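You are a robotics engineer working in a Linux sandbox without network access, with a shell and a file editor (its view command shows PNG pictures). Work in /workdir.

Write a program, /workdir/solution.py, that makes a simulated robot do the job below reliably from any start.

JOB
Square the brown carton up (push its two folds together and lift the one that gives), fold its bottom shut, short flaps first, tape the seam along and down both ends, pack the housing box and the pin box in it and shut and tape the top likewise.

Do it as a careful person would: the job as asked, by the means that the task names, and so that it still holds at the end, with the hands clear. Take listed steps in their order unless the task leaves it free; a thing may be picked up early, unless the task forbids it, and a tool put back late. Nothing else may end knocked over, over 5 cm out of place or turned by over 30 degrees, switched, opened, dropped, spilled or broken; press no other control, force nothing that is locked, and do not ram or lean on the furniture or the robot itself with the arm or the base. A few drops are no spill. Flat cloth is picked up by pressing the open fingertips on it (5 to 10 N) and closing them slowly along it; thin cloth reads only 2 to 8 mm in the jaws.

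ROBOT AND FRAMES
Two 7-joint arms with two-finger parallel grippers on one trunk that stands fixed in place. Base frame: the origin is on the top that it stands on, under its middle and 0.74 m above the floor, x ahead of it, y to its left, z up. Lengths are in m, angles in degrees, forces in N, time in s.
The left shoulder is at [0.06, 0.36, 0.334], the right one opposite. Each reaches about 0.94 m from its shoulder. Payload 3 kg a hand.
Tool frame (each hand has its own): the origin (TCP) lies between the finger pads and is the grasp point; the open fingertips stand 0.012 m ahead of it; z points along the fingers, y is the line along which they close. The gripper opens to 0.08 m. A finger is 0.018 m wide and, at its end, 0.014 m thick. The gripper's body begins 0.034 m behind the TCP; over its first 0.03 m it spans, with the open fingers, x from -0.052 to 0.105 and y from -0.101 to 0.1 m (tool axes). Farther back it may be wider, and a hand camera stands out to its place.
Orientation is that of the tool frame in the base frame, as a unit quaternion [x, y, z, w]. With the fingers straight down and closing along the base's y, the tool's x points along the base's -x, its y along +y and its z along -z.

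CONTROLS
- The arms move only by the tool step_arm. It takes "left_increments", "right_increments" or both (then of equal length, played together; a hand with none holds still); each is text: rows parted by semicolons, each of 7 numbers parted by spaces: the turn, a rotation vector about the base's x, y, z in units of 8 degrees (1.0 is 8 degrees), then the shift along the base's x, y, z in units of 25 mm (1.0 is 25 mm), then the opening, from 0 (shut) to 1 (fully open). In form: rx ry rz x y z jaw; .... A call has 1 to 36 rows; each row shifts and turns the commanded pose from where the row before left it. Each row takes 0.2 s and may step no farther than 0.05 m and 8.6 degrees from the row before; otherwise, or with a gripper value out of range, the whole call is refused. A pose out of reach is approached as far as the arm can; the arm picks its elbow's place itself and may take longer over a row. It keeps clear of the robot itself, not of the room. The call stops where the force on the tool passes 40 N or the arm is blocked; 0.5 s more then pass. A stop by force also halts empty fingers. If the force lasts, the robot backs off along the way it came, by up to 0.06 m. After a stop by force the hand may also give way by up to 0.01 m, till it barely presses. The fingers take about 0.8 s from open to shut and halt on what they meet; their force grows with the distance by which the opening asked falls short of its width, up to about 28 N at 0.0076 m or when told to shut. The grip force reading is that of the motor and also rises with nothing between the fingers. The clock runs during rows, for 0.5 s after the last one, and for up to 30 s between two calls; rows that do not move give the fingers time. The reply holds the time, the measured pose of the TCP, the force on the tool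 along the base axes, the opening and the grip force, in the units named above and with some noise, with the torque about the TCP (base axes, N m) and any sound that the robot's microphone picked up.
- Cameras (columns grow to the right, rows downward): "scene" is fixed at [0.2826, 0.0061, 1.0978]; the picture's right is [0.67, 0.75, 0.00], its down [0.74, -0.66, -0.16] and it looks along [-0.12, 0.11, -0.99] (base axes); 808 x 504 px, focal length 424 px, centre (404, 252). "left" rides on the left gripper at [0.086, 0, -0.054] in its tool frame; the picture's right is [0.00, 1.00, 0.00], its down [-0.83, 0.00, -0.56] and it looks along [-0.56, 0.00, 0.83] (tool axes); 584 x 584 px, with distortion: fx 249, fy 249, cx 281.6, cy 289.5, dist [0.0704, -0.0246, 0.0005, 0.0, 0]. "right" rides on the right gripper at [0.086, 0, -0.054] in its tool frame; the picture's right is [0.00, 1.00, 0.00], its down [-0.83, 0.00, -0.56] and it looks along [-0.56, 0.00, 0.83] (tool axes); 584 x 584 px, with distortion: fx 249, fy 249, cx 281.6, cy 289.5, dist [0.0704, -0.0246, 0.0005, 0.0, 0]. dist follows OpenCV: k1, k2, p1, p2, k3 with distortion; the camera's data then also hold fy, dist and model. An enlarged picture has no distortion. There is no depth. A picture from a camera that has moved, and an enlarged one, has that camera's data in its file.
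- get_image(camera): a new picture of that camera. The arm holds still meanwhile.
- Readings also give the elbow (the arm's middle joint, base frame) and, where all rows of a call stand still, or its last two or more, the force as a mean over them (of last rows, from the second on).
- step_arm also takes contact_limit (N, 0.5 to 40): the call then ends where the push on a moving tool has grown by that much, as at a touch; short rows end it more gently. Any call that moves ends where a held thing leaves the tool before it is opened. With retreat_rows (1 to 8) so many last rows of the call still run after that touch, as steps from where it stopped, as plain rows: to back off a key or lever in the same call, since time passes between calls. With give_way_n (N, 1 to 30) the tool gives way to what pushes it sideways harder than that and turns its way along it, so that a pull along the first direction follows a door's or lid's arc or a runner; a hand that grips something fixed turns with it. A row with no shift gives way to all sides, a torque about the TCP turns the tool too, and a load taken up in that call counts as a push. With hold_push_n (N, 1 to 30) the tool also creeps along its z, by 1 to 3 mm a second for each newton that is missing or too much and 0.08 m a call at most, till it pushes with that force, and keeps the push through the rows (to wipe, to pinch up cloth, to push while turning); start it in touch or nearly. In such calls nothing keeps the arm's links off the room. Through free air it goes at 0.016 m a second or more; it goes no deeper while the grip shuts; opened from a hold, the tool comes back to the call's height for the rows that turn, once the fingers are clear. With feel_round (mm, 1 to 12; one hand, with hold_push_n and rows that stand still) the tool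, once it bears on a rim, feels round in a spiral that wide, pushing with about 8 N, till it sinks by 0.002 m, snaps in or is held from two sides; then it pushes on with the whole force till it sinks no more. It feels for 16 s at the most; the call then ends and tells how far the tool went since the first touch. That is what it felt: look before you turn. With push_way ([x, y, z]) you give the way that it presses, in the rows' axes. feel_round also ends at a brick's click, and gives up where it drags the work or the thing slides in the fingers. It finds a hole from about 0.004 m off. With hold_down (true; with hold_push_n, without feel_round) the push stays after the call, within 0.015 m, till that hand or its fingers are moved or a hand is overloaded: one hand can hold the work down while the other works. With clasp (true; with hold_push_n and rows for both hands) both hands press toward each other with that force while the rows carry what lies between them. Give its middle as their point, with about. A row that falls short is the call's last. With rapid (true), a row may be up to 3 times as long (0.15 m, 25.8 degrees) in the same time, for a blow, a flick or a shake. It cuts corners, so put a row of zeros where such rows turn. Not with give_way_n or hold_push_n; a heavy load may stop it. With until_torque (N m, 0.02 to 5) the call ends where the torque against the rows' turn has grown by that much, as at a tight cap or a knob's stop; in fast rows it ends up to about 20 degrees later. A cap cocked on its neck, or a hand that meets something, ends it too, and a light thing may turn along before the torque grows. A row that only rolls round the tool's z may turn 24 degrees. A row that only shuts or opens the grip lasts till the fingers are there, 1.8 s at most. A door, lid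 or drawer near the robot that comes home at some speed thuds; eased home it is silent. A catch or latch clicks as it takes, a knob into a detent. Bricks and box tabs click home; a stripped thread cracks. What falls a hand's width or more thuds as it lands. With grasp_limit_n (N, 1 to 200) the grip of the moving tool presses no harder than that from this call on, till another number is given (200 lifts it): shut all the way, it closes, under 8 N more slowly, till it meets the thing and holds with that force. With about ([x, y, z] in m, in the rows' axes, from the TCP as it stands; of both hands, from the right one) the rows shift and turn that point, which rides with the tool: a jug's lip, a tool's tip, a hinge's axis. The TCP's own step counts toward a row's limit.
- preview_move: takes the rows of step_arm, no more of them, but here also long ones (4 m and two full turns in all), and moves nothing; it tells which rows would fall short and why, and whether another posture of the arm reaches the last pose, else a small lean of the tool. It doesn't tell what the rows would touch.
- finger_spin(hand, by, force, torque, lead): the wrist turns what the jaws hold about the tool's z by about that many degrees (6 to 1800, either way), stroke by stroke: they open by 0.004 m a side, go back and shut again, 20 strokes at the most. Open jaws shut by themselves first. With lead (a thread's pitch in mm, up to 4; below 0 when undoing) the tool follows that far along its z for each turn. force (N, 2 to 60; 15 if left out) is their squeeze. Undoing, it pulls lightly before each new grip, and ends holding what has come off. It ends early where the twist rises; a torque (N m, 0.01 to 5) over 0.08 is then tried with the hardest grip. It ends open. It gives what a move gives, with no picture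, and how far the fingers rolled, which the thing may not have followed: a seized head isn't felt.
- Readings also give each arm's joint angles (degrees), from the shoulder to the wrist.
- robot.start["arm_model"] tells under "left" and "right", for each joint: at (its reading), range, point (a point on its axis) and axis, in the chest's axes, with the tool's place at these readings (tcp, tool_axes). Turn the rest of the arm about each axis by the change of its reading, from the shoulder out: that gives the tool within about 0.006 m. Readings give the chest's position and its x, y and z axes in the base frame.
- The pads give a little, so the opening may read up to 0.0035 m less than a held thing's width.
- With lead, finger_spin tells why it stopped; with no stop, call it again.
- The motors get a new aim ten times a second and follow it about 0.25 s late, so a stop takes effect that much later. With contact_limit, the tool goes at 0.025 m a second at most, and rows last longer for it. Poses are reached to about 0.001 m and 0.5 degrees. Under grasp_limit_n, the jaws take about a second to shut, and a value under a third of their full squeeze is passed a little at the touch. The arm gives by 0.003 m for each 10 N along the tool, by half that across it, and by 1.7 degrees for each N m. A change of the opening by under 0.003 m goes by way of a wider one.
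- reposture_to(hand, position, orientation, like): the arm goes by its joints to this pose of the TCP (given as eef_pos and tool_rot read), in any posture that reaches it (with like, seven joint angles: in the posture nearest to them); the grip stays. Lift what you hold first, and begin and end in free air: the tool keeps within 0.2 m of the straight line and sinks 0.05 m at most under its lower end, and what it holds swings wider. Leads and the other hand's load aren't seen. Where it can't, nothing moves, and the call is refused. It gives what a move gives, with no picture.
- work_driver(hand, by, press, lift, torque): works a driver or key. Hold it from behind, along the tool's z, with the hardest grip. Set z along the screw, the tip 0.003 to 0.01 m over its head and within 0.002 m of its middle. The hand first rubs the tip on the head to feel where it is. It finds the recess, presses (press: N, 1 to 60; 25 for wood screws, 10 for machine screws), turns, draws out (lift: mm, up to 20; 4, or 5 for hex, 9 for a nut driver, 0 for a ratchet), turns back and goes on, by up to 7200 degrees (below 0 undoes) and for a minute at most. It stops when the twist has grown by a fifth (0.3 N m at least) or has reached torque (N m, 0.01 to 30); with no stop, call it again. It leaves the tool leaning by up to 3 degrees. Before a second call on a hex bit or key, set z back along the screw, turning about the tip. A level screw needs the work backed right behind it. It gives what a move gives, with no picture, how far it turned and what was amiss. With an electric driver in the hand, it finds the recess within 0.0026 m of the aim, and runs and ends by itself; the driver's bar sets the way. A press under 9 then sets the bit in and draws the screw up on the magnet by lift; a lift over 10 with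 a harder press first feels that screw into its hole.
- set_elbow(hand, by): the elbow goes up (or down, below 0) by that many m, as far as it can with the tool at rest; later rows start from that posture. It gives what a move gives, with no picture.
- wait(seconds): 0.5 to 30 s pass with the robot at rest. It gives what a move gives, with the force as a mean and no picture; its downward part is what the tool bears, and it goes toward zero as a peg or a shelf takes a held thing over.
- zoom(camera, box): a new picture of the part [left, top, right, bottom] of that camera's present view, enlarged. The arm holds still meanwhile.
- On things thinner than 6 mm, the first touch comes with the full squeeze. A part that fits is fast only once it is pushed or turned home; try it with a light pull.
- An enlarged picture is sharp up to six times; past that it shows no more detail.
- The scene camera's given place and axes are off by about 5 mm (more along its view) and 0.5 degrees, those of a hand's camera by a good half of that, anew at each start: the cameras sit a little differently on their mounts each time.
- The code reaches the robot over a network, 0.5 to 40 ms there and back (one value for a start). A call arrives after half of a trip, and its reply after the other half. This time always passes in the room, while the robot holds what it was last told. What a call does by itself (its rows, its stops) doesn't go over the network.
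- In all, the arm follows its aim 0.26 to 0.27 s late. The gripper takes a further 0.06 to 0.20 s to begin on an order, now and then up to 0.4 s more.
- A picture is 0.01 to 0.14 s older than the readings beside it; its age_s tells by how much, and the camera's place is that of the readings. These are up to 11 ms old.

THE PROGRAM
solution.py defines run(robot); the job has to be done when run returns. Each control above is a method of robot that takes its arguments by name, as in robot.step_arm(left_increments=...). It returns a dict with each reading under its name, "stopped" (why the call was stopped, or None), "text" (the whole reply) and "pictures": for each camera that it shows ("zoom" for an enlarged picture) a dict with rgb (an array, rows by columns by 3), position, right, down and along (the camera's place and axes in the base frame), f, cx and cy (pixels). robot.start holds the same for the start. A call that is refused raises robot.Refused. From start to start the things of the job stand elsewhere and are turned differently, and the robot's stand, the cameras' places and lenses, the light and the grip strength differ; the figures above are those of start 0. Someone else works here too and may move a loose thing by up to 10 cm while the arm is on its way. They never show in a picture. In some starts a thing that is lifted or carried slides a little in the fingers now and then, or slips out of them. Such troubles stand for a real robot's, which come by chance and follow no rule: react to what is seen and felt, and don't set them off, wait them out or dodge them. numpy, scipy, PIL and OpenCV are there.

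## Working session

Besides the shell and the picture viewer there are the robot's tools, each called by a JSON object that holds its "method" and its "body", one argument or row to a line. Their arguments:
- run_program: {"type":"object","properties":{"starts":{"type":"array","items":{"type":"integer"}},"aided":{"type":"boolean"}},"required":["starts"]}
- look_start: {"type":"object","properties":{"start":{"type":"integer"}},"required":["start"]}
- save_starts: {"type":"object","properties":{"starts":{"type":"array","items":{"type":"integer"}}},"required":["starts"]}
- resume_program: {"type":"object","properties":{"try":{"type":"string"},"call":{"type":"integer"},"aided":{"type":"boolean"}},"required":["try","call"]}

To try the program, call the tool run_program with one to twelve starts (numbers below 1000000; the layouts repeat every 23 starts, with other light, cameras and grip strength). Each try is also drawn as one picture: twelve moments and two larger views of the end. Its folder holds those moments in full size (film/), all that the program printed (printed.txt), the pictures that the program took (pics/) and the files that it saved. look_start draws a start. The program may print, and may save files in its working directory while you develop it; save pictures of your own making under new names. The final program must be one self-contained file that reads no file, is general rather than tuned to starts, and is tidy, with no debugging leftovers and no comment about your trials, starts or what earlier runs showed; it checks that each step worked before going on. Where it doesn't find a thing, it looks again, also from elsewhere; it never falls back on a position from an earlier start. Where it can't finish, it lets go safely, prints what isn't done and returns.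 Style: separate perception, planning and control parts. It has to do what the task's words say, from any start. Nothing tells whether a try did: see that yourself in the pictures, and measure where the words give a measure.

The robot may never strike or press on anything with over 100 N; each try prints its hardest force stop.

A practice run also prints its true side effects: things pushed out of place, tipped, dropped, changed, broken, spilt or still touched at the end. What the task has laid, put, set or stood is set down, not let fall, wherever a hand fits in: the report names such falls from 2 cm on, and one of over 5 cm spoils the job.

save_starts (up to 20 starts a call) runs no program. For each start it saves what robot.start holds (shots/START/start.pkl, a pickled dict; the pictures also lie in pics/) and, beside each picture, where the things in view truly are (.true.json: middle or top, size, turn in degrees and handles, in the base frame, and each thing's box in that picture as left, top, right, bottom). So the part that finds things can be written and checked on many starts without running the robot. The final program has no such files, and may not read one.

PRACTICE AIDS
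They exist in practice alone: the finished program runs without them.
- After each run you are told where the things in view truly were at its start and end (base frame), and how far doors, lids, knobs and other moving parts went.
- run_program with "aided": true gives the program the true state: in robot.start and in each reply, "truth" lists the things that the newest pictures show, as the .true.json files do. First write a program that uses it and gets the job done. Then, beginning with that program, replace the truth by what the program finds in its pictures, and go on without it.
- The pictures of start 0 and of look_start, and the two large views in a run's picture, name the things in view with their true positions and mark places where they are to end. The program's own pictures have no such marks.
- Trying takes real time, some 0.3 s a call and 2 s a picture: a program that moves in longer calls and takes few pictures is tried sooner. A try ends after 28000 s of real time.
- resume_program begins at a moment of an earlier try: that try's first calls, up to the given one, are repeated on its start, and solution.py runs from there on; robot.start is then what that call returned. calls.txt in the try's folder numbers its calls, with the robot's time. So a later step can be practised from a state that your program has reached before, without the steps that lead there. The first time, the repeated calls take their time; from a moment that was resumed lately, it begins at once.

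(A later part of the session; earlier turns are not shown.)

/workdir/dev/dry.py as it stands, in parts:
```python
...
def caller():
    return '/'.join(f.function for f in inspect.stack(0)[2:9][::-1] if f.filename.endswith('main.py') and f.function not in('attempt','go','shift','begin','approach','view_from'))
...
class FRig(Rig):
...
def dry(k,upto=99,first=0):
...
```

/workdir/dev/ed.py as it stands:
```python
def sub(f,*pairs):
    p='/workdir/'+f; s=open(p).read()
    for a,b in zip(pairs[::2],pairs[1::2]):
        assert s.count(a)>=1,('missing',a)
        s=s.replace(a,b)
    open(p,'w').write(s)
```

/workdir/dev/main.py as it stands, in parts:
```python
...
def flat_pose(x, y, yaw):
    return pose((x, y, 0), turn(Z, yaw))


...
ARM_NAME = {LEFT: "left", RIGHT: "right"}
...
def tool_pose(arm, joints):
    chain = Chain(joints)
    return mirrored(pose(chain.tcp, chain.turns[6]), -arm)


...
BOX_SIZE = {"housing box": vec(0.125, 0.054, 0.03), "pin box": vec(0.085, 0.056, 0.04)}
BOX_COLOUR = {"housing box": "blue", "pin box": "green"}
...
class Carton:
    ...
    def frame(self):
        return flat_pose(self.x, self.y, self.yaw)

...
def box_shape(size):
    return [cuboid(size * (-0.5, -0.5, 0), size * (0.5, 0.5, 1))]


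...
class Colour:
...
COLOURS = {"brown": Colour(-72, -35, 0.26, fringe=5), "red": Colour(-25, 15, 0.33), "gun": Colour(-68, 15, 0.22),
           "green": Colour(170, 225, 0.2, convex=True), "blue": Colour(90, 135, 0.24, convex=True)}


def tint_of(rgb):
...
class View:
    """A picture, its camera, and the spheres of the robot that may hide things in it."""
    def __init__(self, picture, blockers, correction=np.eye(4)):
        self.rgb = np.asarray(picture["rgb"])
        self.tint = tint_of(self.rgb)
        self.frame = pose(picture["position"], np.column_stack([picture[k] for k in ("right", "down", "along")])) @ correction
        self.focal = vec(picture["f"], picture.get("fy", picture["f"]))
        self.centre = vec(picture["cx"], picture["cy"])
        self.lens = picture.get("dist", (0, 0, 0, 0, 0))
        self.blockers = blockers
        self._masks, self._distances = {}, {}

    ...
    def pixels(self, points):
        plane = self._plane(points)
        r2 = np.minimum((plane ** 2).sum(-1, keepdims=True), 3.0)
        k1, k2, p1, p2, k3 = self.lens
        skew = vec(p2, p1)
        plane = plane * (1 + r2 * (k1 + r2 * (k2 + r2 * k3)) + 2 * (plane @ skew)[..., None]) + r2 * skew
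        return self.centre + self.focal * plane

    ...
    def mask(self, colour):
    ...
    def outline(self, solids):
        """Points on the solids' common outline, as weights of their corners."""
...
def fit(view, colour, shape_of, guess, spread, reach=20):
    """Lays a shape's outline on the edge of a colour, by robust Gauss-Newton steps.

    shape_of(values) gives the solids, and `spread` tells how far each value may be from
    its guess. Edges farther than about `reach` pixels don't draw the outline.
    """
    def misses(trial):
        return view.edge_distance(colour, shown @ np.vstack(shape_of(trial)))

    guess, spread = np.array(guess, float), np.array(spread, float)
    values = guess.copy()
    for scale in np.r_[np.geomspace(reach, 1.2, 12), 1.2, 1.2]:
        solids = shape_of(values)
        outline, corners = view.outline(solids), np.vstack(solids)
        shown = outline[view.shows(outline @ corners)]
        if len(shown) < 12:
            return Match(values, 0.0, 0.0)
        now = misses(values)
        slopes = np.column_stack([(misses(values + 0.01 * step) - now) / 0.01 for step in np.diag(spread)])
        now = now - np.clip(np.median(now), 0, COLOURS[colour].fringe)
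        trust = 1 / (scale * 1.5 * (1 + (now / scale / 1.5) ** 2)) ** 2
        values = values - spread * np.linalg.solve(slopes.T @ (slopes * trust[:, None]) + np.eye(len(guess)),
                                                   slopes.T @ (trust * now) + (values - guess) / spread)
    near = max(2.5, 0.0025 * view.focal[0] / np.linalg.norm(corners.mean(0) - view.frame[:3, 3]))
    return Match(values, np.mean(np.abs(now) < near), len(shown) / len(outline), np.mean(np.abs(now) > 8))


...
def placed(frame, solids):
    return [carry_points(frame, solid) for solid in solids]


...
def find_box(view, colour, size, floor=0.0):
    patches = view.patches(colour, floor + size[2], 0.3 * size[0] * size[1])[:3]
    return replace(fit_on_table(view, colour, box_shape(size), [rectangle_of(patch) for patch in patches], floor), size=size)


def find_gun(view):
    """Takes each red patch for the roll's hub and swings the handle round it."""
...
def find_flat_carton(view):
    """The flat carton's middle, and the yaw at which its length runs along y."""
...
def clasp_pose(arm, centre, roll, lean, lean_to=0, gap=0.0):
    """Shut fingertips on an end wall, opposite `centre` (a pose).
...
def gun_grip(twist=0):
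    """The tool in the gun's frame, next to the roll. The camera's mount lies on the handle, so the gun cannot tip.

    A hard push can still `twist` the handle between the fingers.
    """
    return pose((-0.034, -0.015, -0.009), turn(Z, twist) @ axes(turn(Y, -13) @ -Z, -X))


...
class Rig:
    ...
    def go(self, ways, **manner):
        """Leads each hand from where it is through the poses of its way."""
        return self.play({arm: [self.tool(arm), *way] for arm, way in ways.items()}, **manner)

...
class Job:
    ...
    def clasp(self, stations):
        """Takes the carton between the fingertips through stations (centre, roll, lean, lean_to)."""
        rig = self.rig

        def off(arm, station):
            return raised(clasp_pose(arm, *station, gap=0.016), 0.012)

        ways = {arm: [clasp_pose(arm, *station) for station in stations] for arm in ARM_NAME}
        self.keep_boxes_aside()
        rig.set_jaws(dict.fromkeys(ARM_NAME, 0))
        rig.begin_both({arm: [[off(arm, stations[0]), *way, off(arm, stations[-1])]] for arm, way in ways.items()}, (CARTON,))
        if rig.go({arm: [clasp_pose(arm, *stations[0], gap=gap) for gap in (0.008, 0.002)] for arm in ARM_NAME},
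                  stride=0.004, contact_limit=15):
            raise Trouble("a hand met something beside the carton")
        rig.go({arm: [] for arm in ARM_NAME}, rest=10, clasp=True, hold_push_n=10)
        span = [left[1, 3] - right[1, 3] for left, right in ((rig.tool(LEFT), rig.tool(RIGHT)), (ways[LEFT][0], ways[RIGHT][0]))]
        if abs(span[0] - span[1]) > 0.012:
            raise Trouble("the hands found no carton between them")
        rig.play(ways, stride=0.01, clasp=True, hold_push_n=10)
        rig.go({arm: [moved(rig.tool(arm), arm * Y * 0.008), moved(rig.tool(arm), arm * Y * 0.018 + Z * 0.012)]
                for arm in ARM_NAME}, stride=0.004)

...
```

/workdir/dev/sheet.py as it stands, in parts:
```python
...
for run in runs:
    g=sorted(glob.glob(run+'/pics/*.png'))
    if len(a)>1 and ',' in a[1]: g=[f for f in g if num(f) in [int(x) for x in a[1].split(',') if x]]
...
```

```bash
cd /workdir; sed -n 297p runs/106_start26/log.txt | cut -c230-600; sed -n '301,330p' runs/106_start26/log.txt | grep -v find_box | cut -c1-300; grep -h -A4 "plan left 0\.[0-9]* \[.*, -17[0-9]\]\|plan right 0\.[0-9]* \[.*, -17[0-9]\]" runs/106*/log.txt | grep "contact_limit': 15\|plan" | cut -c1-270; grep -A12 "While" runs/106_start32/log.txt | grep find_box | head -8
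```

```text
opped in row 3 (left hand): the force on the tool changed by as much as was asked; the commanded pose now lies on the row's line, as far along as the tool got
   [443|pic37] fit_carton [0.2, 0.002, 2.068, -1.808, 90.0, 89.84, 90.403, 88.81] a0.90 v1.00 | 
   [445] l p[0.1993, 0.0019, 0.272] F[-0.1, -0.2, 0.2] o0.0801 M[-0.2, 0.2, 0.0] q[58, -25, 11, 153, 6, 51, -24] 
   [446] l p[0.2, 0.0021, 0.2146] F[-0.2, 1.2, 0.0] o0.0801 q[57, -18, 12, 157, 6, 41, -23] {'contact_limit': 10}
   [447] l p[0.2001, 0.0015, 0.2012] F[-0.4, 0.0, 0.6] o0.0801 q[57, -16, 12, 157, 6, 38, -23] {'contact_limit': 2.5} stopped in row 9 (left hand): the force on the tool changed by as much as was asked; the commanded pose now lies on the row's line, as far along as the tool got
   [448] l p[0.2002, 0.0014, 0.201] F[0.3, 1.5, 5.2] o0.08 M[-0.6, 1.6, 4.6] q[57, -16, 12, 158, 5, 38, -23] {'hold_push_n': 5}
   [449] l p[0.2005, -0.0005, 0.2011] F[1.1, -1.2, 4.2] o0.08 q[57, -15, 12, 157, 5, 38, -25] {'hold_push_n': 5}
   [450] l p[0.2003, -0.0011, 0.2687] F[-0.5, -1.0, -0.6] o0.0801 q[58, -24, 11, 153, 6, 50, -26] 
   [453|pic38] fit_carton [0.2, 0.001, 1.427, -1.819, 90.0, 89.763, 90.468, 88.519] a0.89 v1.00 | 
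   [458] l p[0.2431, 0.3316, 0.4502] F[-0.4, 0.4, 0.6] o0.0 T-0.01 M[-0.2, 0.1, -0.0] g35 q[19, -71, -5, 152, -5, 99, -28] r p[0.4117, -0.3595, 0.7903] F[-0.3, 0.2, -0.2] o0.0002 T-0.01 M[0.2, -0.0, 0.0] g35 q[0, -40, 0, 100, 0, 80, -20] 
   [458] plan left 0.26 [9, 15, -3, 167, 70, 86, -176]
   [466] l p[0.2055, 0.1448, 0.1186] F[-0.2, -0.3, -0.1] o0.0 T-0.02 g34 q[-25, 21, 30, 166, 68, 75, -175] r p[0.2125, -0.1426, 0.1186] F[0.7, 0.1, -0.2] o0.0002 T0.03 g35 q[5, 19, 4, 163, 71, 84, -176] {'contact_limit': 15}
   [467] l p[0.2061, 0.1399, 0.1186] F[-0.8, 10.5, 0.0] o0.0 T-0.09 M[-0.3, 8.1, 0.7] g35 q[-25, 22, 31, 165, 69, 75, -175] r p[0.2124, -0.1379, 0.1186] F[0.7, -8.9, 0.9] o0.0002 T0.07 M[0.4, -7.8, 0.7] g35 q[5, 19, 5, 163, 72, 84, -176] {'clasp': True, 'hold_push_n': 10}
   [468] l p[0.2456, 0.1394, 0.1801] F[-0.7, 11.5, -0.2] o0.0 T-0.01 g34 q[-22, 5, 29, 164, 70, 87, -33] r p[0.2447, -0.1392, 0.1807] F[0.7, -10.3, -1.0] o0.0002 T0.0 g35 q[4, 4, 3, 164, 70, 89, -34] {'clasp': True, 'hold_push_n': 10}
   [469] l p[0.2109, 0.1395, 0.0772] F[-0.2, 10.3, -0.2] o0.0 T0.0 g35 q[-16, 27, 24, 162, 72, 68, 16] r p[0.2099, -0.1396, 0.0775] F[-0.1, -9.0, -0.6] o0.0002 T0.0 g35 q[7, 25, 4, 162, 77, 78, 14] {'clasp': True, 'hold_push_n': 10}
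   [470] l p[0.2092, 0.1538, 0.0889] F[0.4, 0.2, -0.1] o0.0 T-0.01 g35 q[-18, 24, 23, 164, 69, 70, 18] r p[0.21, -0.1541, 0.0894] F[0.1, -0.6, -0.8] o0.0002 T-0.03 g35 q[6, 22, 2, 164, 74, 79, 15] 
   [476|pic40] fit_carton [0.203, -0.001, -0.123, 2.069, -0.009, 0.203, 0.567, 0.314] a0.94 v1.00 | 
== 8 pack the boxes call 476 t 1000
   [479|pic41] fit_carton [0.203, -0.0, -0.151, 2.106, -0.002, 0.041, 0.736, 0.156] a0.95 v1.00 | 
   [481] r p[0.4116, -0.3598, 0.7907] F[0.2, -0.1, -0.3] o0.076 M[0.0, 0.2, 0.1] q[-1, -40, 0, 100, 1, 80, -20] 
   [481] plan right 0.39 [40, 35, 39, 103, -28, 51, -88]
   [422] plan left 0.23 [32, 16, -25, 167, 73, 92, -178]
   [429] l p[0.2032, 0.1568, 0.1288] F[0.1, 0.5, 0.6] o0.0001 T-0.04 g34 q[-22, 15, 26, 168, 69, 78, -174] r p[0.2131, -0.1526, 0.1267] F[-0.8, -0.5, -0.4] o0.0002 T0.02 g34 q[7, 17, 0, 163, 68, 86, -175] {'contact_limit': 15} stopped in row 3 (left hand): the force on 
   [458] plan left 0.26 [9, 15, -3, 167, 70, 86, -176]
   [466] l p[0.2055, 0.1448, 0.1186] F[-0.2, -0.3, -0.1] o0.0 T-0.02 g34 q[-25, 21, 30, 166, 68, 75, -175] r p[0.2125, -0.1426, 0.1186] F[0.7, 0.1, -0.2] o0.0002 T0.03 g35 q[5, 19, 4, 163, 71, 84, -176] {'contact_limit': 15}
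   [425] plan left 0.40 [11, 15, -5, 166, 70, 87, -176]
   [425] plan right 0.46 [0, 15, 5, 166, 68, 84, -175]
   [432] l p[0.2065, 0.142, 0.1184] F[-0.3, -0.5, 0.5] o0.0002 T-0.04 g18 q[-12, 19, 20, 165, 70, 79, -176] r p[0.2075, -0.1444, 0.1199] F[0.6, -0.4, 0.3] o0.0 T0.04 g17 q[2, 18, 6, 164, 72, 84, -176] {'contact_limit': 15}
   [423] plan left 0.36 [32, 16, -25, 167, 74, 92, -178]
   [432] l p[0.2036, 0.1439, 0.1189] F[-1.1, -0.8, -0.9] o0.0 T0.01 g18 q[79, 41, -59, 165, 89, 120, -183] r p[0.2147, -0.1441, 0.1193] F[0.5, -0.4, -1.1] o0.0 T-0.01 g24 q[4, 19, 4, 162, 70, 84, -175] {'contact_limit': 15}
   [430] plan right 0.28 [20, 15, -14, 166, 71, 89, -177]
   [438] l p[0.2122, 0.1427, 0.119] F[-1.0, 0.4, -0.4] o0.0001 T0.01 g25 q[3, 19, 6, 163, 71, 84, -176] r p[0.2072, -0.1451, 0.1186] F[-0.2, -0.6, -0.2] o0.0002 T0.0 g23 q[-17, 20, 23, 165, 69, 78, -176] {'contact_limit': 15}
   [438] plan right 0.41 [22, 15, -15, 166, 72, 89, -177]
   [446] l p[0.2127, 0.1436, 0.1198] F[0.2, -0.4, -0.8] o0.0 T-0.02 g25 q[7, 18, 2, 163, 71, 85, -176] r p[0.2084, -0.1441, 0.1197] F[-0.3, 0.5, 0.0] o0.0001 T0.0 g25 q[-5, 18, 12, 165, 71, 81, -176] {'contact_limit': 15}
   [526] plan right 0.38 [15, 15, -8, 167, 71, 88, -177]
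   [536] l p[0.2127, 0.1448, 0.1187] F[0.2, 0.6, 0.3] o0.0001 T-0.01 g28 q[10, 18, -1, 163, 71, 86, -176] r p[0.204, -0.143, 0.1188] F[0.2, 1.1, 0.1] o0.0 T-0.02 g25 q[51, 23, -37, 165, 80, 98, -180] {'contact_limit': 15}
   [418] plan left 0.34 [30, 16, -22, 167, 74, 91, -178]
   [427] l p[0.2018, 0.1443, 0.1187] F[-0.2, -0.9, -0.7] o0.0 q[79, 41, -59, 165, 89, 120, -183] r p[0.2153, -0.1444, 0.1182] F[0.1, -0.3, 0.6] o0.0 T-0.01 g22 q[5, 19, 4, 162, 69, 84, -175] {'contact_limit': 15}
   [51|pic10] find_box [0.118, 0.119, 107.792] a0.24 v0.55 | 
   [51|pic10] find_box [0.143, 0.117, 118.382] a0.10 v0.97 | 
   [51|pic10] find_box [0.146, 0.109, 97.919] a0.45 v0.55 | 
   [51|pic10] find_box [0.236, 0.07, 36.405] a0.57 v1.00 | 
   [51|pic10] find_box [0.238, 0.069, 36.332] a0.53 v1.00 | 
   [51|pic10] find_box [0.222, 0.071, 36.363] a0.74 v1.00 | 
```

```bash
cd /workdir; sed -n '2,75p' runs/106_start32/log.txt | cut -c1-150 | grep -v "a0.[0-3]\|a0.00"; ls runs/106_start32/pics | grep png | sed -n '4,22p' | tr '\n' ' '
```

```text
   [1] l p[0.5552, -0.0625, 0.4828] F[-0.8, 0.3, 0.3] o0.0799 q[34, 19, 8, 71, -3, 90, 42] r p[0.4244, -0.4237, 0.4802] F[0.0, 0.0, -0.6] o0.08 q[-9, 
   [23] l p[0.2679, 0.094, 0.2998] F[0.8, -0.4, 0.0] o0.0799 M[-0.1, 0.1, 0.0] q[6, -49, 43, 156, 34, 68, -137] 
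   [25] l p[0.2672, 0.0923, 0.3001] F[-0.2, 0.1, 0.5] o0.0799 M[0.1, 0.1, -0.0] q[-22, -80, 59, 152, 58, 95, 21] 
   [31] r p[0.2818, 0.0537, 0.2998] F[0.1, -0.2, 0.0] o0.08 M[0.1, 0.1, -0.2] q[1, -21, 58, 136, 21, 58, 27] 
   [33] r p[0.2821, 0.0539, 0.2994] F[0.5, 0.2, -0.2] o0.08 M[-0.1, -0.1, -0.2] q[31, -13, 30, 136, 8, 55, -143] 
== 1 set the boxes aside call 34 t 62
   [35] r p[0.2821, 0.0539, 0.2994] F[0.6, -0.1, 0.1] o0.0759 M[-0.1, -0.2, -0.2] q[31, -13, 30, 136, 8, 55, -143] 
   [35] plan right 0.39 [-8, 80, 92, 123, -80, 86, -101]
   [38|pic9] find_box [0.105, 0.112, 96.552] a0.91 v0.86 | 
   [38|pic9] find_box [0.12, 0.114, 95.81] a0.93 v0.82 | 
   [38|pic9] find_box [0.254, 0.135, 35.954] a0.68 v1.00 | 
   [38|pic9] find_box [0.263, 0.146, 36.01] a0.60 v1.00 | 
   [38] plan right 0.38 [-8, 81, 92, 123, -81, 87, -100]
   [39] r p[0.2504, 0.1336, 0.0887] F[-0.2, 0.4, 0.3] o0.0759 q[-7, 80, 81, 124, -87, 78, -100] 
   [40] r p[0.2534, 0.1341, 0.0523] F[0.7, 0.9, -0.2] o0.0759 q[-6, 81, 77, 123, -90, 74, -100] {'contact_limit': 6} stopped in row 9 (right hand): th
While trying to set the boxes aside: a finger met something beside the pin box.
   [41] l p[0.4122, 0.3597, 0.7904] F[-0.5, 0.0, -0.7] o0.0799 M[0.2, 0.1, -0.2] q[0, -40, 0, 100, 0, 80, -20] 
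   [42] r p[0.2525, 0.1342, 0.0523] F[0.1, 0.1, 0.2] o0.0802 M[-0.1, 0.0, 0.1] q[-6, 81, 77, 123, -90, 74, -100] 
   [43] r p[0.253, 0.1325, 0.2307] F[1.0, 0.0, 0.3] o0.0802 q[-10, 74, 97, 123, -72, 87, -103] 
   [47] r p[0.412, -0.3597, 0.7904] F[-0.7, -0.2, 0.1] o0.076 M[-0.0, -0.1, -0.1] q[0, -40, 0, 100, 0, 80, -20] 
   [47] plan right 0.39 [-9, 74, 90, 124, -77, 82, 78]
   [51|pic10] find_box [0.146, 0.109, 97.919] a0.45 v0.55 | 
   [51|pic10] find_box [0.236, 0.07, 36.405] a0.57 v1.00 | 
   [51|pic10] find_box [0.238, 0.069, 36.332] a0.53 v1.00 | 
   [51|pic10] find_box [0.222, 0.071, 36.363] a0.74 v1.00 | 
   [51] plan right NONE best -9.00
   [52] r p[0.256, 0.1367, 0.1738] F[0.3, -0.4, -0.7] o0.076 M[0.2, -0.0, -0.3] q[-9, 70, 88, 124, -74, 78, 77] 
   [54|pic11] find_box [0.11, 0.112, 95.808] a0.58 v1.00 | 
   [54|pic11] find_box [0.238, 0.073, 36.142] a0.87 v1.00 | 
   [54|pic11] find_box [0.222, 0.07, 35.211] a0.64 v1.00 | 
   [54] plan right NONE best -9.00
   [55] r p[0.2123, 0.0637, 0.2189] F[-1.2, -0.5, -0.3] o0.076 M[-0.0, 0.0, -0.3] q[-22, 64, 99, 139, -66, 77, 80] 
   [55] plan right 0.37 [-20, 68, 92, 136, -73, 75, 78]
   [57|pic12] find_box [0.108, 0.112, 95.546] a0.51 v0.91 | 
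   [57|pic12] find_box [0.138, 0.08, 95.622] a0.55 v1.00 | 
   [57|pic12] find_box [0.237, 0.073, 35.66] a0.57 v1.00 | 
   [57|pic12] find_box [0.224, 0.069, 35.955] a0.58 v1.00 | 
   [59|pic13] find_box [0.236, 0.074, 34.237] a0.95 v1.00 | 
   [59|pic13] find_box [0.236, 0.073, 22.157] a0.49 v1.00 | 
   [59|pic13] find_box [0.222, 0.067, 36.962] a0.53 v1.00 | 
   [59] plan right 0.38 [-19, 72, 93, 136, -76, 79, 81]
   [61] r p[0.239, 0.0737, 0.0887] F[-0.3, -0.4, -0.7] o0.076 q[-16, 70, 79, 136, -84, 68, 83] 
   [62] r p[0.2385, 0.0761, 0.0338] F[-0.7, -0.8, 0.1] o0.076 q[-12, 73, 72, 134, -90, 65, 85] {'contact_limit': 6}
   [63] r p[0.2386, 0.0761, 0.0337] F[-1.4, -1.2, 0.4] o0.0564 T0.0 M[0.1, 0.1, 0.1] g24 q[-12, 73, 72, 134, -90, 65, 85] 
   [64] r p[0.2591, 0.366, 0.0526] F[0.0, 1.1, -1.9] o0.0564 T-0.02 g24 q[37, 86, 73, 66, -79, 76, -79] 
   [65] r p[0.2594, 0.3659, 0.0528] F[-0.1, 0.2, -2.5] o0.0564 T-0.02 M[0.1, 0.4, -2.4] g24 q[37, 86, 73, 66, -79, 76, -79] 
   [66] r p[0.2607, 0.3655, 0.0337] F[-0.3, -0.4, -2.4] o0.0564 T0.03 g24 q[38, 85, 68, 65, -75, 73, -80] {'contact_limit': 2.5} stopped in row 11 (ri
   [67] r p[0.2607, 0.3655, 0.0337] F[0.2, -0.5, -0.2] o0.0663 M[-0.2, -0.1, 0.0] q[38, 85, 68, 65, -75, 73, -80] 
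   [68] r p[0.2632, 0.3683, 0.1086] F[-0.7, -0.2, -0.6] o0.0663 q[37, 78, 70, 66, -71, 77, -80] 
   [69] r p[0.2632, 0.3683, 0.1085] F[0.2, 0.0, 0.6] o0.0763 M[-0.1, 0.2, -0.1] q[37, 78, 70, 66, -71, 77, -80] 
   [69] plan right 0.38 [2, 72, 90, 131, -76, 78, 35]
   [73|pic14] find_box [0.302, 0.374, 69.594] a0.56 v0.29 | 
   [73|pic14] find_box [0.114, 0.109, 95.616] a0.69 v1.00 | 
   [73|pic14] find_box [0.102, 0.109, 95.557] a0.51 v1.00 | 
   [73|pic14] find_box [0.112, 0.076, 95.472] a0.88 v1.00 | 
   [73] plan right NONE best -9.00
   [74] r p[0.1028, 0.1347, 0.1641] F[1.1, -0.6, -0.3] o0.0763 M[0.0, 0.1, 0.1] q[2, 68, 88, 132, -74, 74, 35] 
   [80|pic15] find_box [0.114, 0.114, 95.728] a0.90 v1.00 | 
   [80|pic15] find_box [0.113, 0.149, 96.027] a0.52 v1.00 | 
007_left.png 014_left.png 016_right.png 022_right.png 030_left.png 033_left.png 040_right.png 043_right.png 048_right.png 065_right.png 069_right.png 072_right.png 075_right.png 093_right.png 101_right.png 108_right.png 123_left.png 126_left.png 140_left.png 
```

```bash
cd /workdir; cat > dev/boxfit.py <<'E'
import sys,json,glob; sys.path.insert(0,'/workdir/dev')
from main import *
from PIL import Image
def load(f):
    p=json.load(open(f+'.json')); p['rgb']=np.array(Image.open(f+'.png').convert('RGB')); return View(p,np.zeros((0,4)))
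if __name__=='__main__':
    ims=[]
    for f in sys.argv[1:]:
        v=load(glob.glob(f'/workdir/runs/{f}*.png')[0][:-4]); im=v.rgb.copy()
        for name in BOX_SIZE:
            im[cv2.Canny(v.mask(BOX_COLOUR[name])*255,10,20)>0]=(255,255,0)
            m=find_box(v,BOX_COLOUR[name],BOX_SIZE[name]); S=placed(flat_pose(*m.values),box_shape(m.size))
            for p in v.pixels(v.outline(S)@np.vstack(S)): cv2.circle(im,tuple(int(x) for x in p),1,(255,0,0),-1)
        ims.append(np.vstack([v.rgb[:450],im[:450]]))
    Image.fromarray(np.hstack(ims)).save('/workdir/view/a.png')
E
python3 dev/boxfit.py 106_start32/pics/048 106_start32/pics/072 106_start32/pics/093
```

```text
(no output)
```

View /workdir/view/a.png

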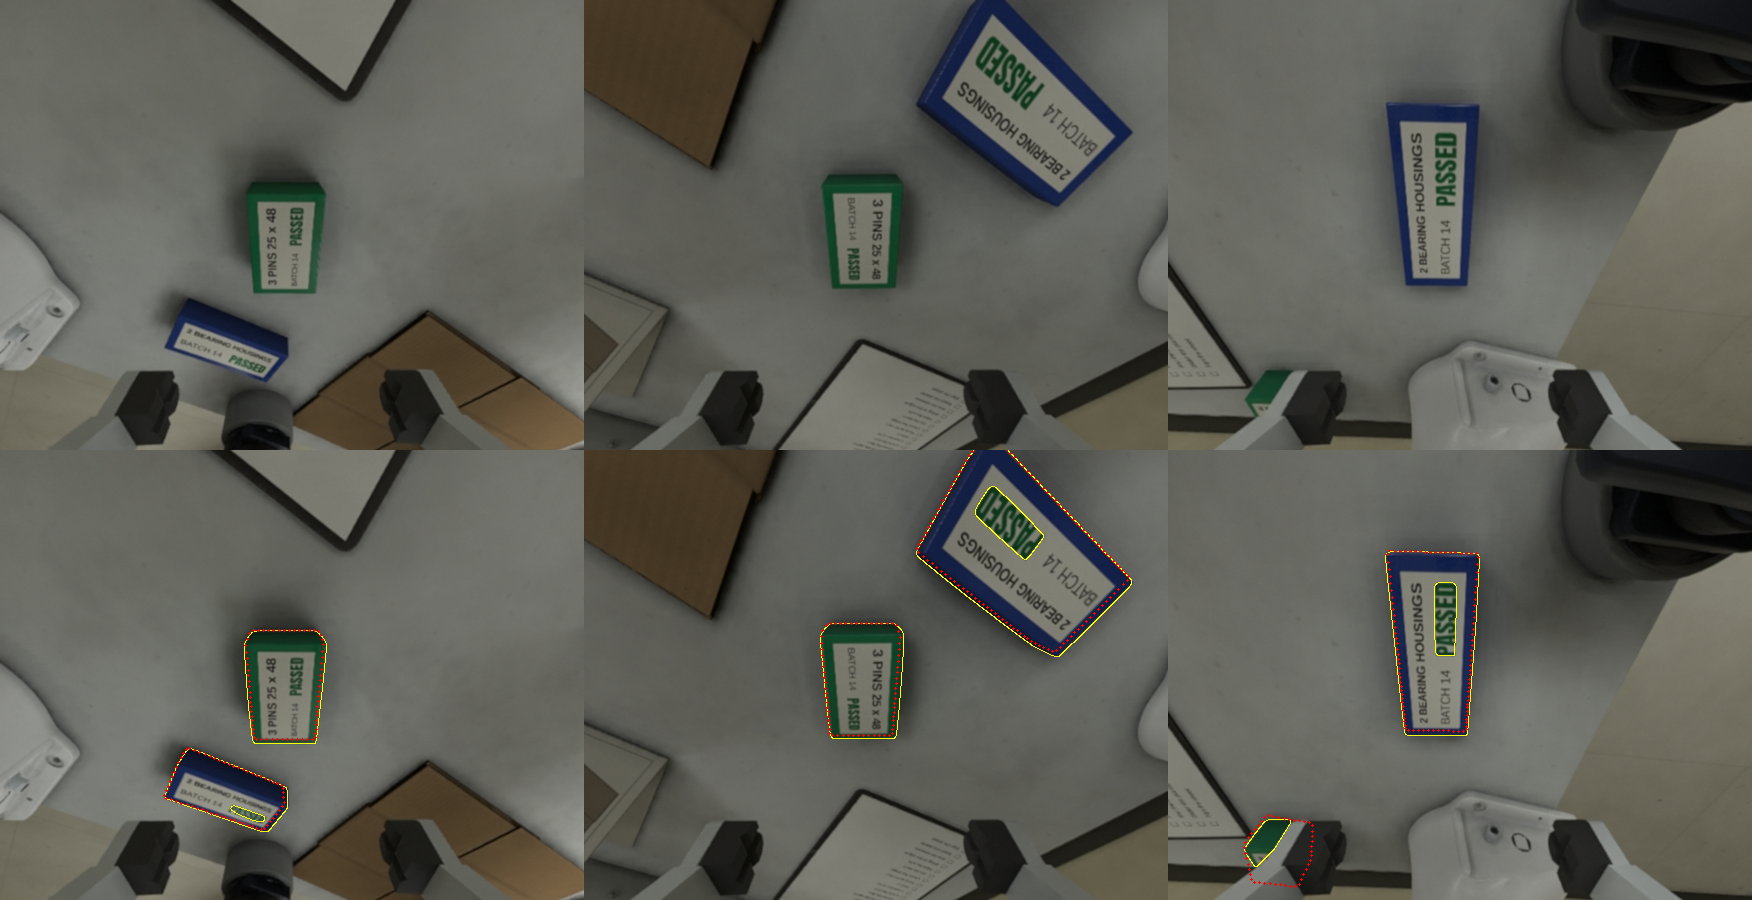

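```bash
cd /workdir; cat > /tmp/t4.py <<'E'
import sys; sys.path.insert(0,'/workdir/dev')
from boxfit import *
import main,inspect,pickle
src=inspect.getsource(main.fit); V={'old':main.fit}
for k,(lo,hi) in {'2':(-2,2),'3':(-3,2),'4':(-4,2)}.items():
    ns=dict(main.__dict__); exec(src.replace('np.median(now), 0, COLOURS[colour].fringe)',f'np.median(now), {lo}, {hi})'),ns); V[k]=ns['fit']
R=[]
for run in sys.argv[2:]:
  for d in glob.glob(f'runs/{run}*'):
    for f in sorted(glob.glob(d+'/pics/*.png')):
        n=int(f.split('/')[-1].split('_')[0]); p=json.load(open(f[:-3]+'json'))
        if not(0<n<125 or p['position'][2]<0.235): continue
        v=load(f[:-4])
        for name in BOX_SIZE:
            main.fit=V['3']; m=main.find_box(v,BOX_COLOUR[name],BOX_SIZE[name])
            if m.visible<0.95 or m.agreement<0.6: continue
            row=[]
            for k,ff in V.items():
                main.fit=ff; row.append([main.find_box(v,BOX_COLOUR[name],BOX_SIZE[name][o]).agreement for o in ([0,1,2],[0,2,1],[1,2,0])])
            R.append((f,name,np.linalg.norm(v.frame[:3,3]-[*m.values[:2],0]),row))
pickle.dump(R,open(sys.argv[1],'wb'))
E
export OMP_NUM_THREADS=1; time (python3 /tmp/t4.py /tmp/a.pkl 106_start3 106_start26 106_start45 100_start62 & python3 /tmp/t4.py /tmp/b.pkl 106_start4[1-4] 104_start92; wait); python3 - <<'E'
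import pickle,numpy as np
R=pickle.load(open('/tmp/a.pkl','rb'))+pickle.load(open('/tmp/b.pkl','rb'))
A=np.array([r[3] for r in R]); D=np.array([r[2] for r in R]); np.set_printoptions(precision=2,suppress=True)
for lo,hi in((0,0.3),(0.3,0.5),(0.5,0.9),(0.9,2)):
    s=(D>lo)&(D<=hi)
    for i,k in enumerate(('old','2','3','4')):
        a=A[s,i]; m=a[:,0]-a[:,1:].max(1)
        if s.any(): print(lo,s.sum(),k,'right',np.percentile(a[:,0],[0,5,20,50]),'margin',np.percentile(m,[0,5,20,50]),'wrong',(m<-0.133).sum())
E
```

```text
0 101 old right [0.57 0.72 0.88 0.97] margin [-0.19  0.05  0.14  0.29] wrong 1
0 101 2 right [0.88 1.   1.   1.  ] margin [0.03 0.12 0.2  0.26] wrong 0
0 101 3 right [0.88 1.   1.   1.  ] margin [0.03 0.12 0.19 0.25] wrong 0
0 101 4 right [0.88 1.   1.   1.  ] margin [0.03 0.12 0.19 0.25] wrong 0
0.3 74 old right [0.84 1.   1.   1.  ] margin [-0.    0.04  0.22  0.4 ] wrong 0
0.3 74 2 right [1. 1. 1. 1.] margin [0.   0.12 0.21 0.34] wrong 0
0.3 74 3 right [1. 1. 1. 1.] margin [0.   0.11 0.16 0.27] wrong 0
0.3 74 4 right [1. 1. 1. 1.] margin [0.   0.04 0.15 0.22] wrong 0
0.5 73 old right [0.74 1.   1.   1.  ] margin [0.   0.   0.15 0.3 ] wrong 0
0.5 73 2 right [0.74 1.   1.   1.  ] margin [0.   0.02 0.13 0.24] wrong 0
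0.5 73 3 right [0.74 1.   1.   1.  ] margin [0.   0.02 0.14 0.22] wrong 0
0.5 73 4 right [0.74 1.   1.   1.  ] margin [0.   0.   0.09 0.19] wrong 0
0.9 4 old right [1. 1. 1. 1.] margin [0.17 0.17 0.17 0.2 ] wrong 0
0.9 4 2 right [1. 1. 1. 1.] margin [0.   0.01 0.02 0.1 ] wrong 0
0.9 4 3 right [1. 1. 1. 1.] margin [0.   0.01 0.02 0.1 ] wrong 0
0.9 4 4 right [1. 1. 1. 1.] margin [0.   0.01 0.02 0.1 ] wrong 0
real	1m26.795s
user	2m27.342s
sys	0m1.079s
```

```bash
cd /workdir; cat > /tmp/t5.py <<'E'
import sys; sys.path.insert(0,'/workdir/dev')
from boxfit import *
import main,pickle
np.set_printoptions(precision=4,suppress=True)
R={}
for d in sorted(glob.glob('runs/106*')):
    for f in sorted(glob.glob(d+'/pics/*.png')):
        n=int(f.split('/')[-1].split('_')[0]); p=json.load(open(f[:-3]+'json'))
        if 'scene' in f: continue
        if abs(p['position'][1])>0.4 and abs(p['position'][2]-0.414)<0.01 or 0<n<25:
            m=find_gun(load(f[:-4]))
            if m.agreement>0.5 and m.visible>0.6: R[f,'gun']=(m.values,m.agreement)
        if 0<n<160:
            m=find_flat_carton(load(f[:-4]))
            if m.agreement>0.5 and m.visible>0.6: R[f,'flat']=(m.values,m.agreement)
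pickle.dump(R,open(sys.argv[1],'wb'))
E
export OMP_NUM_THREADS=1; mkdir -p /tmp/old; cp runs/104_start92/solution.py /tmp/old/main.py; sed "s#sys.path.insert(0,'/workdir/dev')#sys.path.insert(0,'/tmp/old'); import main; sys.path.insert(0,'/workdir/dev')#" /tmp/t5.py > /tmp/t5o.py
python3 - <<'E'
import sys; sys.path.insert(0,'dev')
from ed import sub
sub('src/c_see.py','np.clip(np.median(now), 0, COLOURS[colour].fringe)','np.clip(np.median(now), -BLEED, COLOURS[colour].fringe)',
'''"blue": Colour(90, 135, 0.24, convex=True)}
''','''"blue": Colour(90, 135, 0.24, convex=True)}
BLEED = 2                                # pixels that blur may add to a patch
''')
sub('src/h_job.py','''        if rig.go({arm: [clasp_pose(arm, *stations[0], gap=gap) for gap in (0.008, 0.002)] for arm in ARM_NAME},
                  stride=0.004, contact_limit=15):
''','''        closing = {arm: [clasp_pose(arm, *stations[0], gap=gap) for gap in (0.008, 0.002)] for arm in ARM_NAME}
        if all(rig.go(closing, stride=0.004, contact_limit=15) for _ in range(2)):      # a swinging elbow can feign one touch
''')
E
python3 dev/build.py; (python3 /tmp/t5.py /tmp/a.pkl & python3 /tmp/t5o.py /tmp/b.pkl; wait); python3 - <<'E'
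import pickle,numpy as np
N=pickle.load(open('/tmp/a.pkl','rb')); O=pickle.load(open('/tmp/b.pkl','rb')); np.set_printoptions(precision=2,suppress=True)
print('only new',[k for k in N if k not in O],'only old',[k for k in O if k not in N])
for t in('gun','flat'):
    K=[k for k in N if k in O and k[1]==t]; d=np.array([(N[k][0]-O[k][0])*[1000,1000,1] for k in K]); a=np.array([(O[k][1],N[k][1]) for k in K])
    print(t,len(K),'max change',np.abs(d).max(0),'90%',np.percentile(np.abs(d),90,axis=0),'old',np.percentile(a[:,0],[0,10,50]),'new',np.percentile(a[:,1],[0,10,50]))
E
```

```text
only new [('runs/106_start43/pics/094_right.png', 'flat')] only old [('runs/106_start41/pics/046_left.png', 'flat'), ('runs/106_start41/pics/074_left.png', 'flat')]
gun 26 max change [0.58 0.57 0.27] 90% [0.27 0.14 0.07] old [0.85 0.91 0.95] new [0.88 0.91 0.96]
flat 59 max change [4.36 4.98 0.83] 90% [2.49 2.7  0.26] old [0.52 0.58 0.74] new [0.51 0.63 0.75]
```

```bash
cd /workdir; python3 - <<'E'
import pickle,numpy as np,json
N=pickle.load(open('/tmp/a.pkl','rb')); O=pickle.load(open('/tmp/b.pkl','rb')); np.set_printoptions(precision=1,suppress=True)
G=json.load(open('dev/layouts.json'))
for k in N:
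    if k in O and k[1]=='flat':
        s=int(k[0].split('start')[1].split('/')[0]); t=np.array(G[str(s%23)]['flat']); z=json.load(open(k[0][:-3]+'json'))['position'][2]
        if abs(z-0.414)<0.01:
            e=lambda v:(v-t)*[1000,1000,1] if np.linalg.norm((v-t)[:2])<0.02 else v*[1000,1000,1]
            print(k[0][9:],e(O[k][0]),round(O[k][1],2),e(N[k][0]),round(N[k][1],2))
E
```

```text
start26/pics/095_left.png [ 0.8 -1.8  0.8] 0.68 [-0.   0.2  0. ] 0.63
start26/pics/109_left.png [203.5 -30.5  -2.9] 0.86 [203.5 -30.5  -2.9] 0.86
start26/pics/134_left.png [199.5 -31.2   0.6] 0.9 [199.5 -31.2   0.6] 0.9
start32/pics/126_left.png [-1.3 -1.6 -0. ] 0.78 [-0.4 -1.3 -0. ] 0.8
start32/pics/140_left.png [201.4 -35.    2.9] 0.74 [201.4 -35.    2.9] 0.74
start37/pics/094_left.png [ 1.4 -1.3  0.4] 0.75 [ 2.4 -1.   0.3] 0.79
start37/pics/108_left.png [204.5 -36.5   4.9] 0.75 [204.5 -36.5   4.9] 0.75
start37/pics/132_left.png [204.8 -30.   -1.7] 0.86 [204.7 -30.   -1.7] 0.86
start41/pics/094_right.png [ 2.   1.3 -0.6] 0.69 [ 3.5  3.1 -0.7] 0.69
start41/pics/106_right.png [205.7  39.1  -3.3] 0.98 [205.9  39.1  -3.3] 0.99
start41/pics/134_right.png [207.6  34.7  -0.9] 1.0 [208.1  34.6  -0.9] 0.93
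start42/pics/105_right.png [ 5.4  2.5 -0.4] 0.84 [ 6.8  2.6 -0.5] 0.77
start42/pics/118_right.png [211.9  41.8  -4. ] 0.99 [212.3  41.7  -4. ] 0.99
start42/pics/143_right.png [203.7  35.5  -0.1] 0.94 [203.7  35.5  -0.1] 0.94
start43/pics/099_right.png [-0.2 -2.2 -0.4] 0.53 [ 2.3 -3.8 -0.5] 0.71
start43/pics/111_right.png [199.6  52.5  -8.6] 0.85 [201.1  54.1  -8.6] 0.99
start43/pics/140_right.png [205.6  33.4   0.4] 0.85 [206.3  33.9   0.5] 0.92
start44/pics/084_left.png [-2.5 -7.6  0.1] 0.75 [-1.2 -7.2  0.1] 0.8
start44/pics/099_left.png [206.  -41.9   3.8] 0.75 [206.  -41.9   3.8] 0.75
start44/pics/124_left.png [203.5 -25.5  -0.4] 0.84 [204.5 -25.   -0.5] 0.9
start45/pics/099_right.png [-4.6  1.2 -0.4] 0.53 [-1.6  0.1 -0.6] 0.71
start45/pics/112_right.png [200.   45.1  -7.6] 0.79 [201.3  42.6  -7.6] 0.98
start45/pics/138_right.png [201.4  29.8   0. ] 0.7 [203.3  28.8   0.1] 0.99
```

```bash
cd /workdir/dev; cat > /tmp/t6.py <<'E'
import sys,pickle; sys.path.insert(0,'/workdir/dev')
import dry,main
from main import *
np.set_printoptions(precision=2,suppress=True,linewidth=200)
sw=dry.FRig._swing
def swing(s,arm,goal,most):
    if len(s.room.loads[arm]):
        Q=np.linspace(s.room.joints[arm],goal,6)
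        print(dry.caller()[-30:],Q[0].round(),Q[-1].round(),'\n     ',*[(tool_pose(arm,q)@np.linalg.inv(gun_grip())@[0.02,0,0,1])[:3] for q in Q])
    return sw(s,arm,goal,most)
dry.FRig._swing=swing
dry.dry(int(sys.argv[1]),7)
E
export OMP_NUM_THREADS=1; (python3 /tmp/t6.py 20 > /tmp/a.txt & python3 /tmp/t6.py 9 > /tmp/b.txt; wait); cat /tmp/a.txt /tmp/b.txt | grep -v onward
```

```text
tape/run_tape/travel [  -5.   27.  -68.  157. -143.  -23.  -97.] [ -16.   11.  -94.  149. -159.  -28.  -83.] 
      [0.07 0.53 0.08] [0.05 0.55 0.09] [0.04 0.57 0.11] [0.01 0.58 0.12] [-0.01  0.59  0.14] [-0.04  0.59  0.15]
tape/run_tape/travel [ -16.   11.  -94.  149. -159.  -28.  -83.] [-40.  23. -12. 112. -45.  57. -61.] 
      [-0.04  0.59  0.15] [0.03 0.74 0.14] [0.12 0.86 0.15] [0.21 0.92 0.17] [0.3  0.93 0.17] [0.4  0.88 0.16]
tape/run_tape/travel [-40.  23. -12. 112. -45.  57. -61.] [ -7.  -7.   1. 157.   6. 111. -41.] 
      [0.4  0.88 0.16] [0.4  0.76 0.15] [0.38 0.63 0.14] [0.34 0.51 0.15] [0.27 0.41 0.17] [0.19 0.32 0.2 ]
tape/return_gun/travel [ 24.  34.  38.  97.  43. 107.  98.] [-139.    2.  -31.  116.   82.  -28.    9.] 
      [ 0.21 -0.11  0.3 ] [0.58 0.1  0.24] [0.66 0.65 0.24] [0.18 1.06 0.31] [-0.43  0.85  0.41] [-0.55  0.24  0.49]
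tape/return_gun/travel [-139.    2.  -31.  116.   82.  -28.    9.] [-88.  16.  38. 160. 132. -25.   6.] 
      [-0.55  0.24  0.49] [-0.5   0.47  0.36] [-0.36  0.63  0.25] [-0.18  0.68  0.16] [-0.02  0.64  0.1 ] [0.07 0.53 0.08]
== 20 side 1 33s
   plan 0.69 x0.200 g0.69 h1.00 b0.65 
   !tape/run_tape/tack err0.000 jm2 gap0.044
   !tape/run_tape/tack err0.000 jm2 gap0.045
   !tape/run_tape/tack err0.000 jm2 gap0.046
tape/run_tape/travel [-104.   16.   10.  152. -147.  -18.   43.] [ 7. 42. 39. 27. 32. 74. 85.] 
      [ 0.18 -0.58  0.08] [ 0.42 -0.82  0.15] [ 0.69 -0.83  0.33] [ 0.87 -0.64  0.47] [ 0.9  -0.31  0.57] [0.74 0.03 0.71]
tape/run_tape/travel [ 7. 42. 39. 27. 32. 74. 85.] [ 34.  55.  38.  77.  37. 101. 101.] 
      [0.74 0.03 0.71] [0.68 0.14 0.58] [0.58 0.21 0.46] [0.46 0.26 0.35] [0.33 0.26 0.26] [0.2  0.22 0.2 ]
tape/return_gun/travel [ -6. -20.  12. 156.  21. 125. -40.] [-148.    0.  -31.  112. -159.  -28.   50.] 
      [ 0.18 -0.22  0.3 ] [ 0.29 -0.53  0.23] [ 0.16 -0.85  0.29] [-0.11 -0.96  0.39] [-0.35 -0.82  0.4 ] [-0.45 -0.47  0.36]
tape/return_gun/travel [-148.    0.  -31.  112. -159.  -28.   50.] [-105.   16.   10.  152. -148.  -18.   44.] 
      [-0.45 -0.47  0.36] [-0.36 -0.61  0.28] [-0.22 -0.69  0.21] [-0.07 -0.72  0.15] [ 0.07 -0.68  0.1 ] [ 0.18 -0.58  0.08]
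== 9 side -1 28s
   plan 0.66 x0.190 g0.68 h0.62 b1.00 
```

```bash
cd /workdir; grep -H "held thing left" runs/*/log.txt runs/*/printed.txt | sed -E 's/ q\[[^]]*\]//g; s/ M\[[^]]*\]//g' | cut -c6-150 | awk '{print}' | grep -v " o0.0[0-3][0-9]* .* stopped in row\| o0.0[4-7]" | head -20; echo; grep -h "slipped\|slid " runs/*/log.txt runs/*/printed.txt | cut -c1-120 | sort | uniq -c; sed -n '314,321p' runs/106_start43/calls.txt
```

```text
106_start43/log.txt:   [317] r p[0.202, -0.0013, 0.2005] F[-0.7, -2.5, 12.0] rp stopped (left hand): the held thing left the tool; the commanded 
015_start0/printed.txt:[1]  l p [0.1791 0.6594 0.0955] F [-0.8  0.  -0.8] T [0.02, 0.0, 0.01] o 0.0 21.7 q [-27, 22, -50, 141, -144, -29, -98] st

      4 While trying to fold the bottom's short flaps: a thing slipped out of the fingers.
      2 While trying to tape the bottom: a thing slipped out of the fingers.
314 663.2 s step_arm
315 665.1 s step_arm
316 666.9 s reposture_to
317 667.6 s reposture_to
318 669.1 s step_arm
319 670.9 s step_arm
320 674.0 s step_arm
321 676.0 s reposture_to
```

```bash
cd /workdir; cut -c1-420 runs/015_start0/printed.txt | head -5; grep -l "tape the bottom: a thing slipped" runs/*/log.txt; f=$(grep -l "tape the bottom: a thing slipped" runs/*/log.txt | head -1); grep -B3 -A2 "tape the bottom: a thing slipped" $f | cut -c1-330; python3 - <<'E'
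import json
for k in (0,9):
    for t in json.load(open(f'/workdir/shots/{k}/pics/000_scene.true.json')) if 0 else []: pass
E
ls shots/0 shots/0/pics
```

```text
[1]  l p [0.1791 0.6594 0.0955] F [-0.8  0.  -0.8] T [0.02, 0.0, 0.01] o 0.0 21.7 q [-27, 22, -50, 141, -144, -29, -98] stopped in row 10 (left hand): the held thing left the tool; the comma 
begin left [ 38.  17.   0. 121.  46. 122.  59.] 1.0 [ 46.  42.   4.  96.  55. 114.  64.]
  via 1
[7]  l p [0.2397 0.017  0.305 ] F [-0.3 -1.1  0.3] T [-0.01, 0.01, -0.02] o 0.0 22.5 q [35, 17, 3, 121, 46, 121, 59]  
aim (np.float64(0.517794235859923), array([-33.9764,  55.8988,  61.9965, 131.0504,  -3.0982,  58.1169, -47.    ]))
runs/106_start43/log.txt
   [315] l p[0.1168, 0.5578, 0.0724] F[-0.2, -0.1, -4.5] o0.0221 T0.11 g36 q[-4, 27, -67, 157, -145, -23, -93] r p[0.2018, -0.0013, 0.2005] F[0.2, -4.0, 12.0] o0.0253 q[-34, 67, 102, 151, -68, 76, -156] 
   [316] r p[0.202, -0.0013, 0.2005] F[-0.2, -2.5, 9.1] rp
   [317] r p[0.202, -0.0013, 0.2005] F[-0.7, -2.5, 12.0] rp stopped (left hand): the held thing left the tool; the commanded pose is now the measured one
While trying to tape the bottom: a thing slipped out of the fingers.
   [318] l p[0.2928, 0.7055, 0.2534] F[-0.6, 0.7, -0.2] o0.0 T-0.01 g28 q[46, 4, -109, 130, -164, -33, -105] r p[0.202, -0.0013, 0.2005] F[-0.4, -2.4, 11.3] o0.0256 q[-34, 67, 102, 151, -68, 76, -156]  left hand out of reach, approached as far as the arm can: row 5 (row 5: joint 5, 6 at its end (1 is at the shoulder); short by 0
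   [319] r p[0.2024, -0.0011, 0.2008] F[0.2, -0.8, 9.4] o0.0593 M[0.3, -1.0, 9.8] q[-34, 67, 102, 151, -68, 76, -156] 
shots/0:
pics
start.pkl

shots/0/pics:
000_left.json
000_left.png
000_left.true.json
000_right.json
000_right.png
000_right.true.json
000_scene.json
000_scene.png
000_scene.true.json
```

```bash
cd /workdir/dev; cat > /tmp/t7.py <<'E'
import sys,pickle,copy; sys.path.insert(0,'/workdir/dev')
import dry,main
from main import *
C=[]; tr=dry.FRig.travel
def travel(s,arm,goal):
    if len(s.room.loads[arm]): C.append((k,dry.caller()[-22:],copy.deepcopy(s.room),arm,goal))
    return tr(s,arm,goal)
dry.FRig.travel=travel
for k in map(int,sys.argv[2].split(',')): dry.dry(k)
pickle.dump(C,open(sys.argv[1],'wb'))
E
export OMP_NUM_THREADS=1; (python3 /tmp/t7.py /tmp/ra.pkl 20,3,11 > /tmp/a.txt & python3 /tmp/t7.py /tmp/rb.pkl 9,15,13 > /tmp/b.txt; wait); grep -c FAIL /tmp/a.txt /tmp/b.txt; grep find_tube /tmp/a.txt /tmp/b.txt; python3 - <<'E'
import json
G=json.load(open('/workdir/dev/layouts.json'))
print({k:[round(x,2) for x in v['gun']] for k,v in G.items()})
E
```

```text
/tmp/a.txt:0
/tmp/b.txt:0
{'0': [0.09, 0.59, 190], '1': [0.09, 0.54, 190], '2': [0.16, -0.59, 10.0], '3': [0.28, -0.46, 5], '4': [0.25, -0.56, 6], '5': [0.24, -0.57, -3.0], '6': [0.09, 0.54, 190], '7': [0.09, 0.54, 190], '8': [0.09, 0.54, 190], '9': [0.16, -0.59, 10.0], '10': [0.23, -0.55, 27.0], '11': [0.19, -0.51, 13], '12': [0.26, -0.6, 34.0], '13': [0.15, -0.52, 15], '14': [0.16, -0.59, 10.0], '15': [0.25, -0.49, 3.0], '16': [0.09, 0.59, 190], '17': [0.09, 0.54, 190], '18': [0.09, 0.54, 190], '19': [0.09, 0.59, 190], '20': [0.09, 0.54, 190], '21': [0.16, -0.59, 10.0], '22': [0.09, 0.54, 190]}
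```

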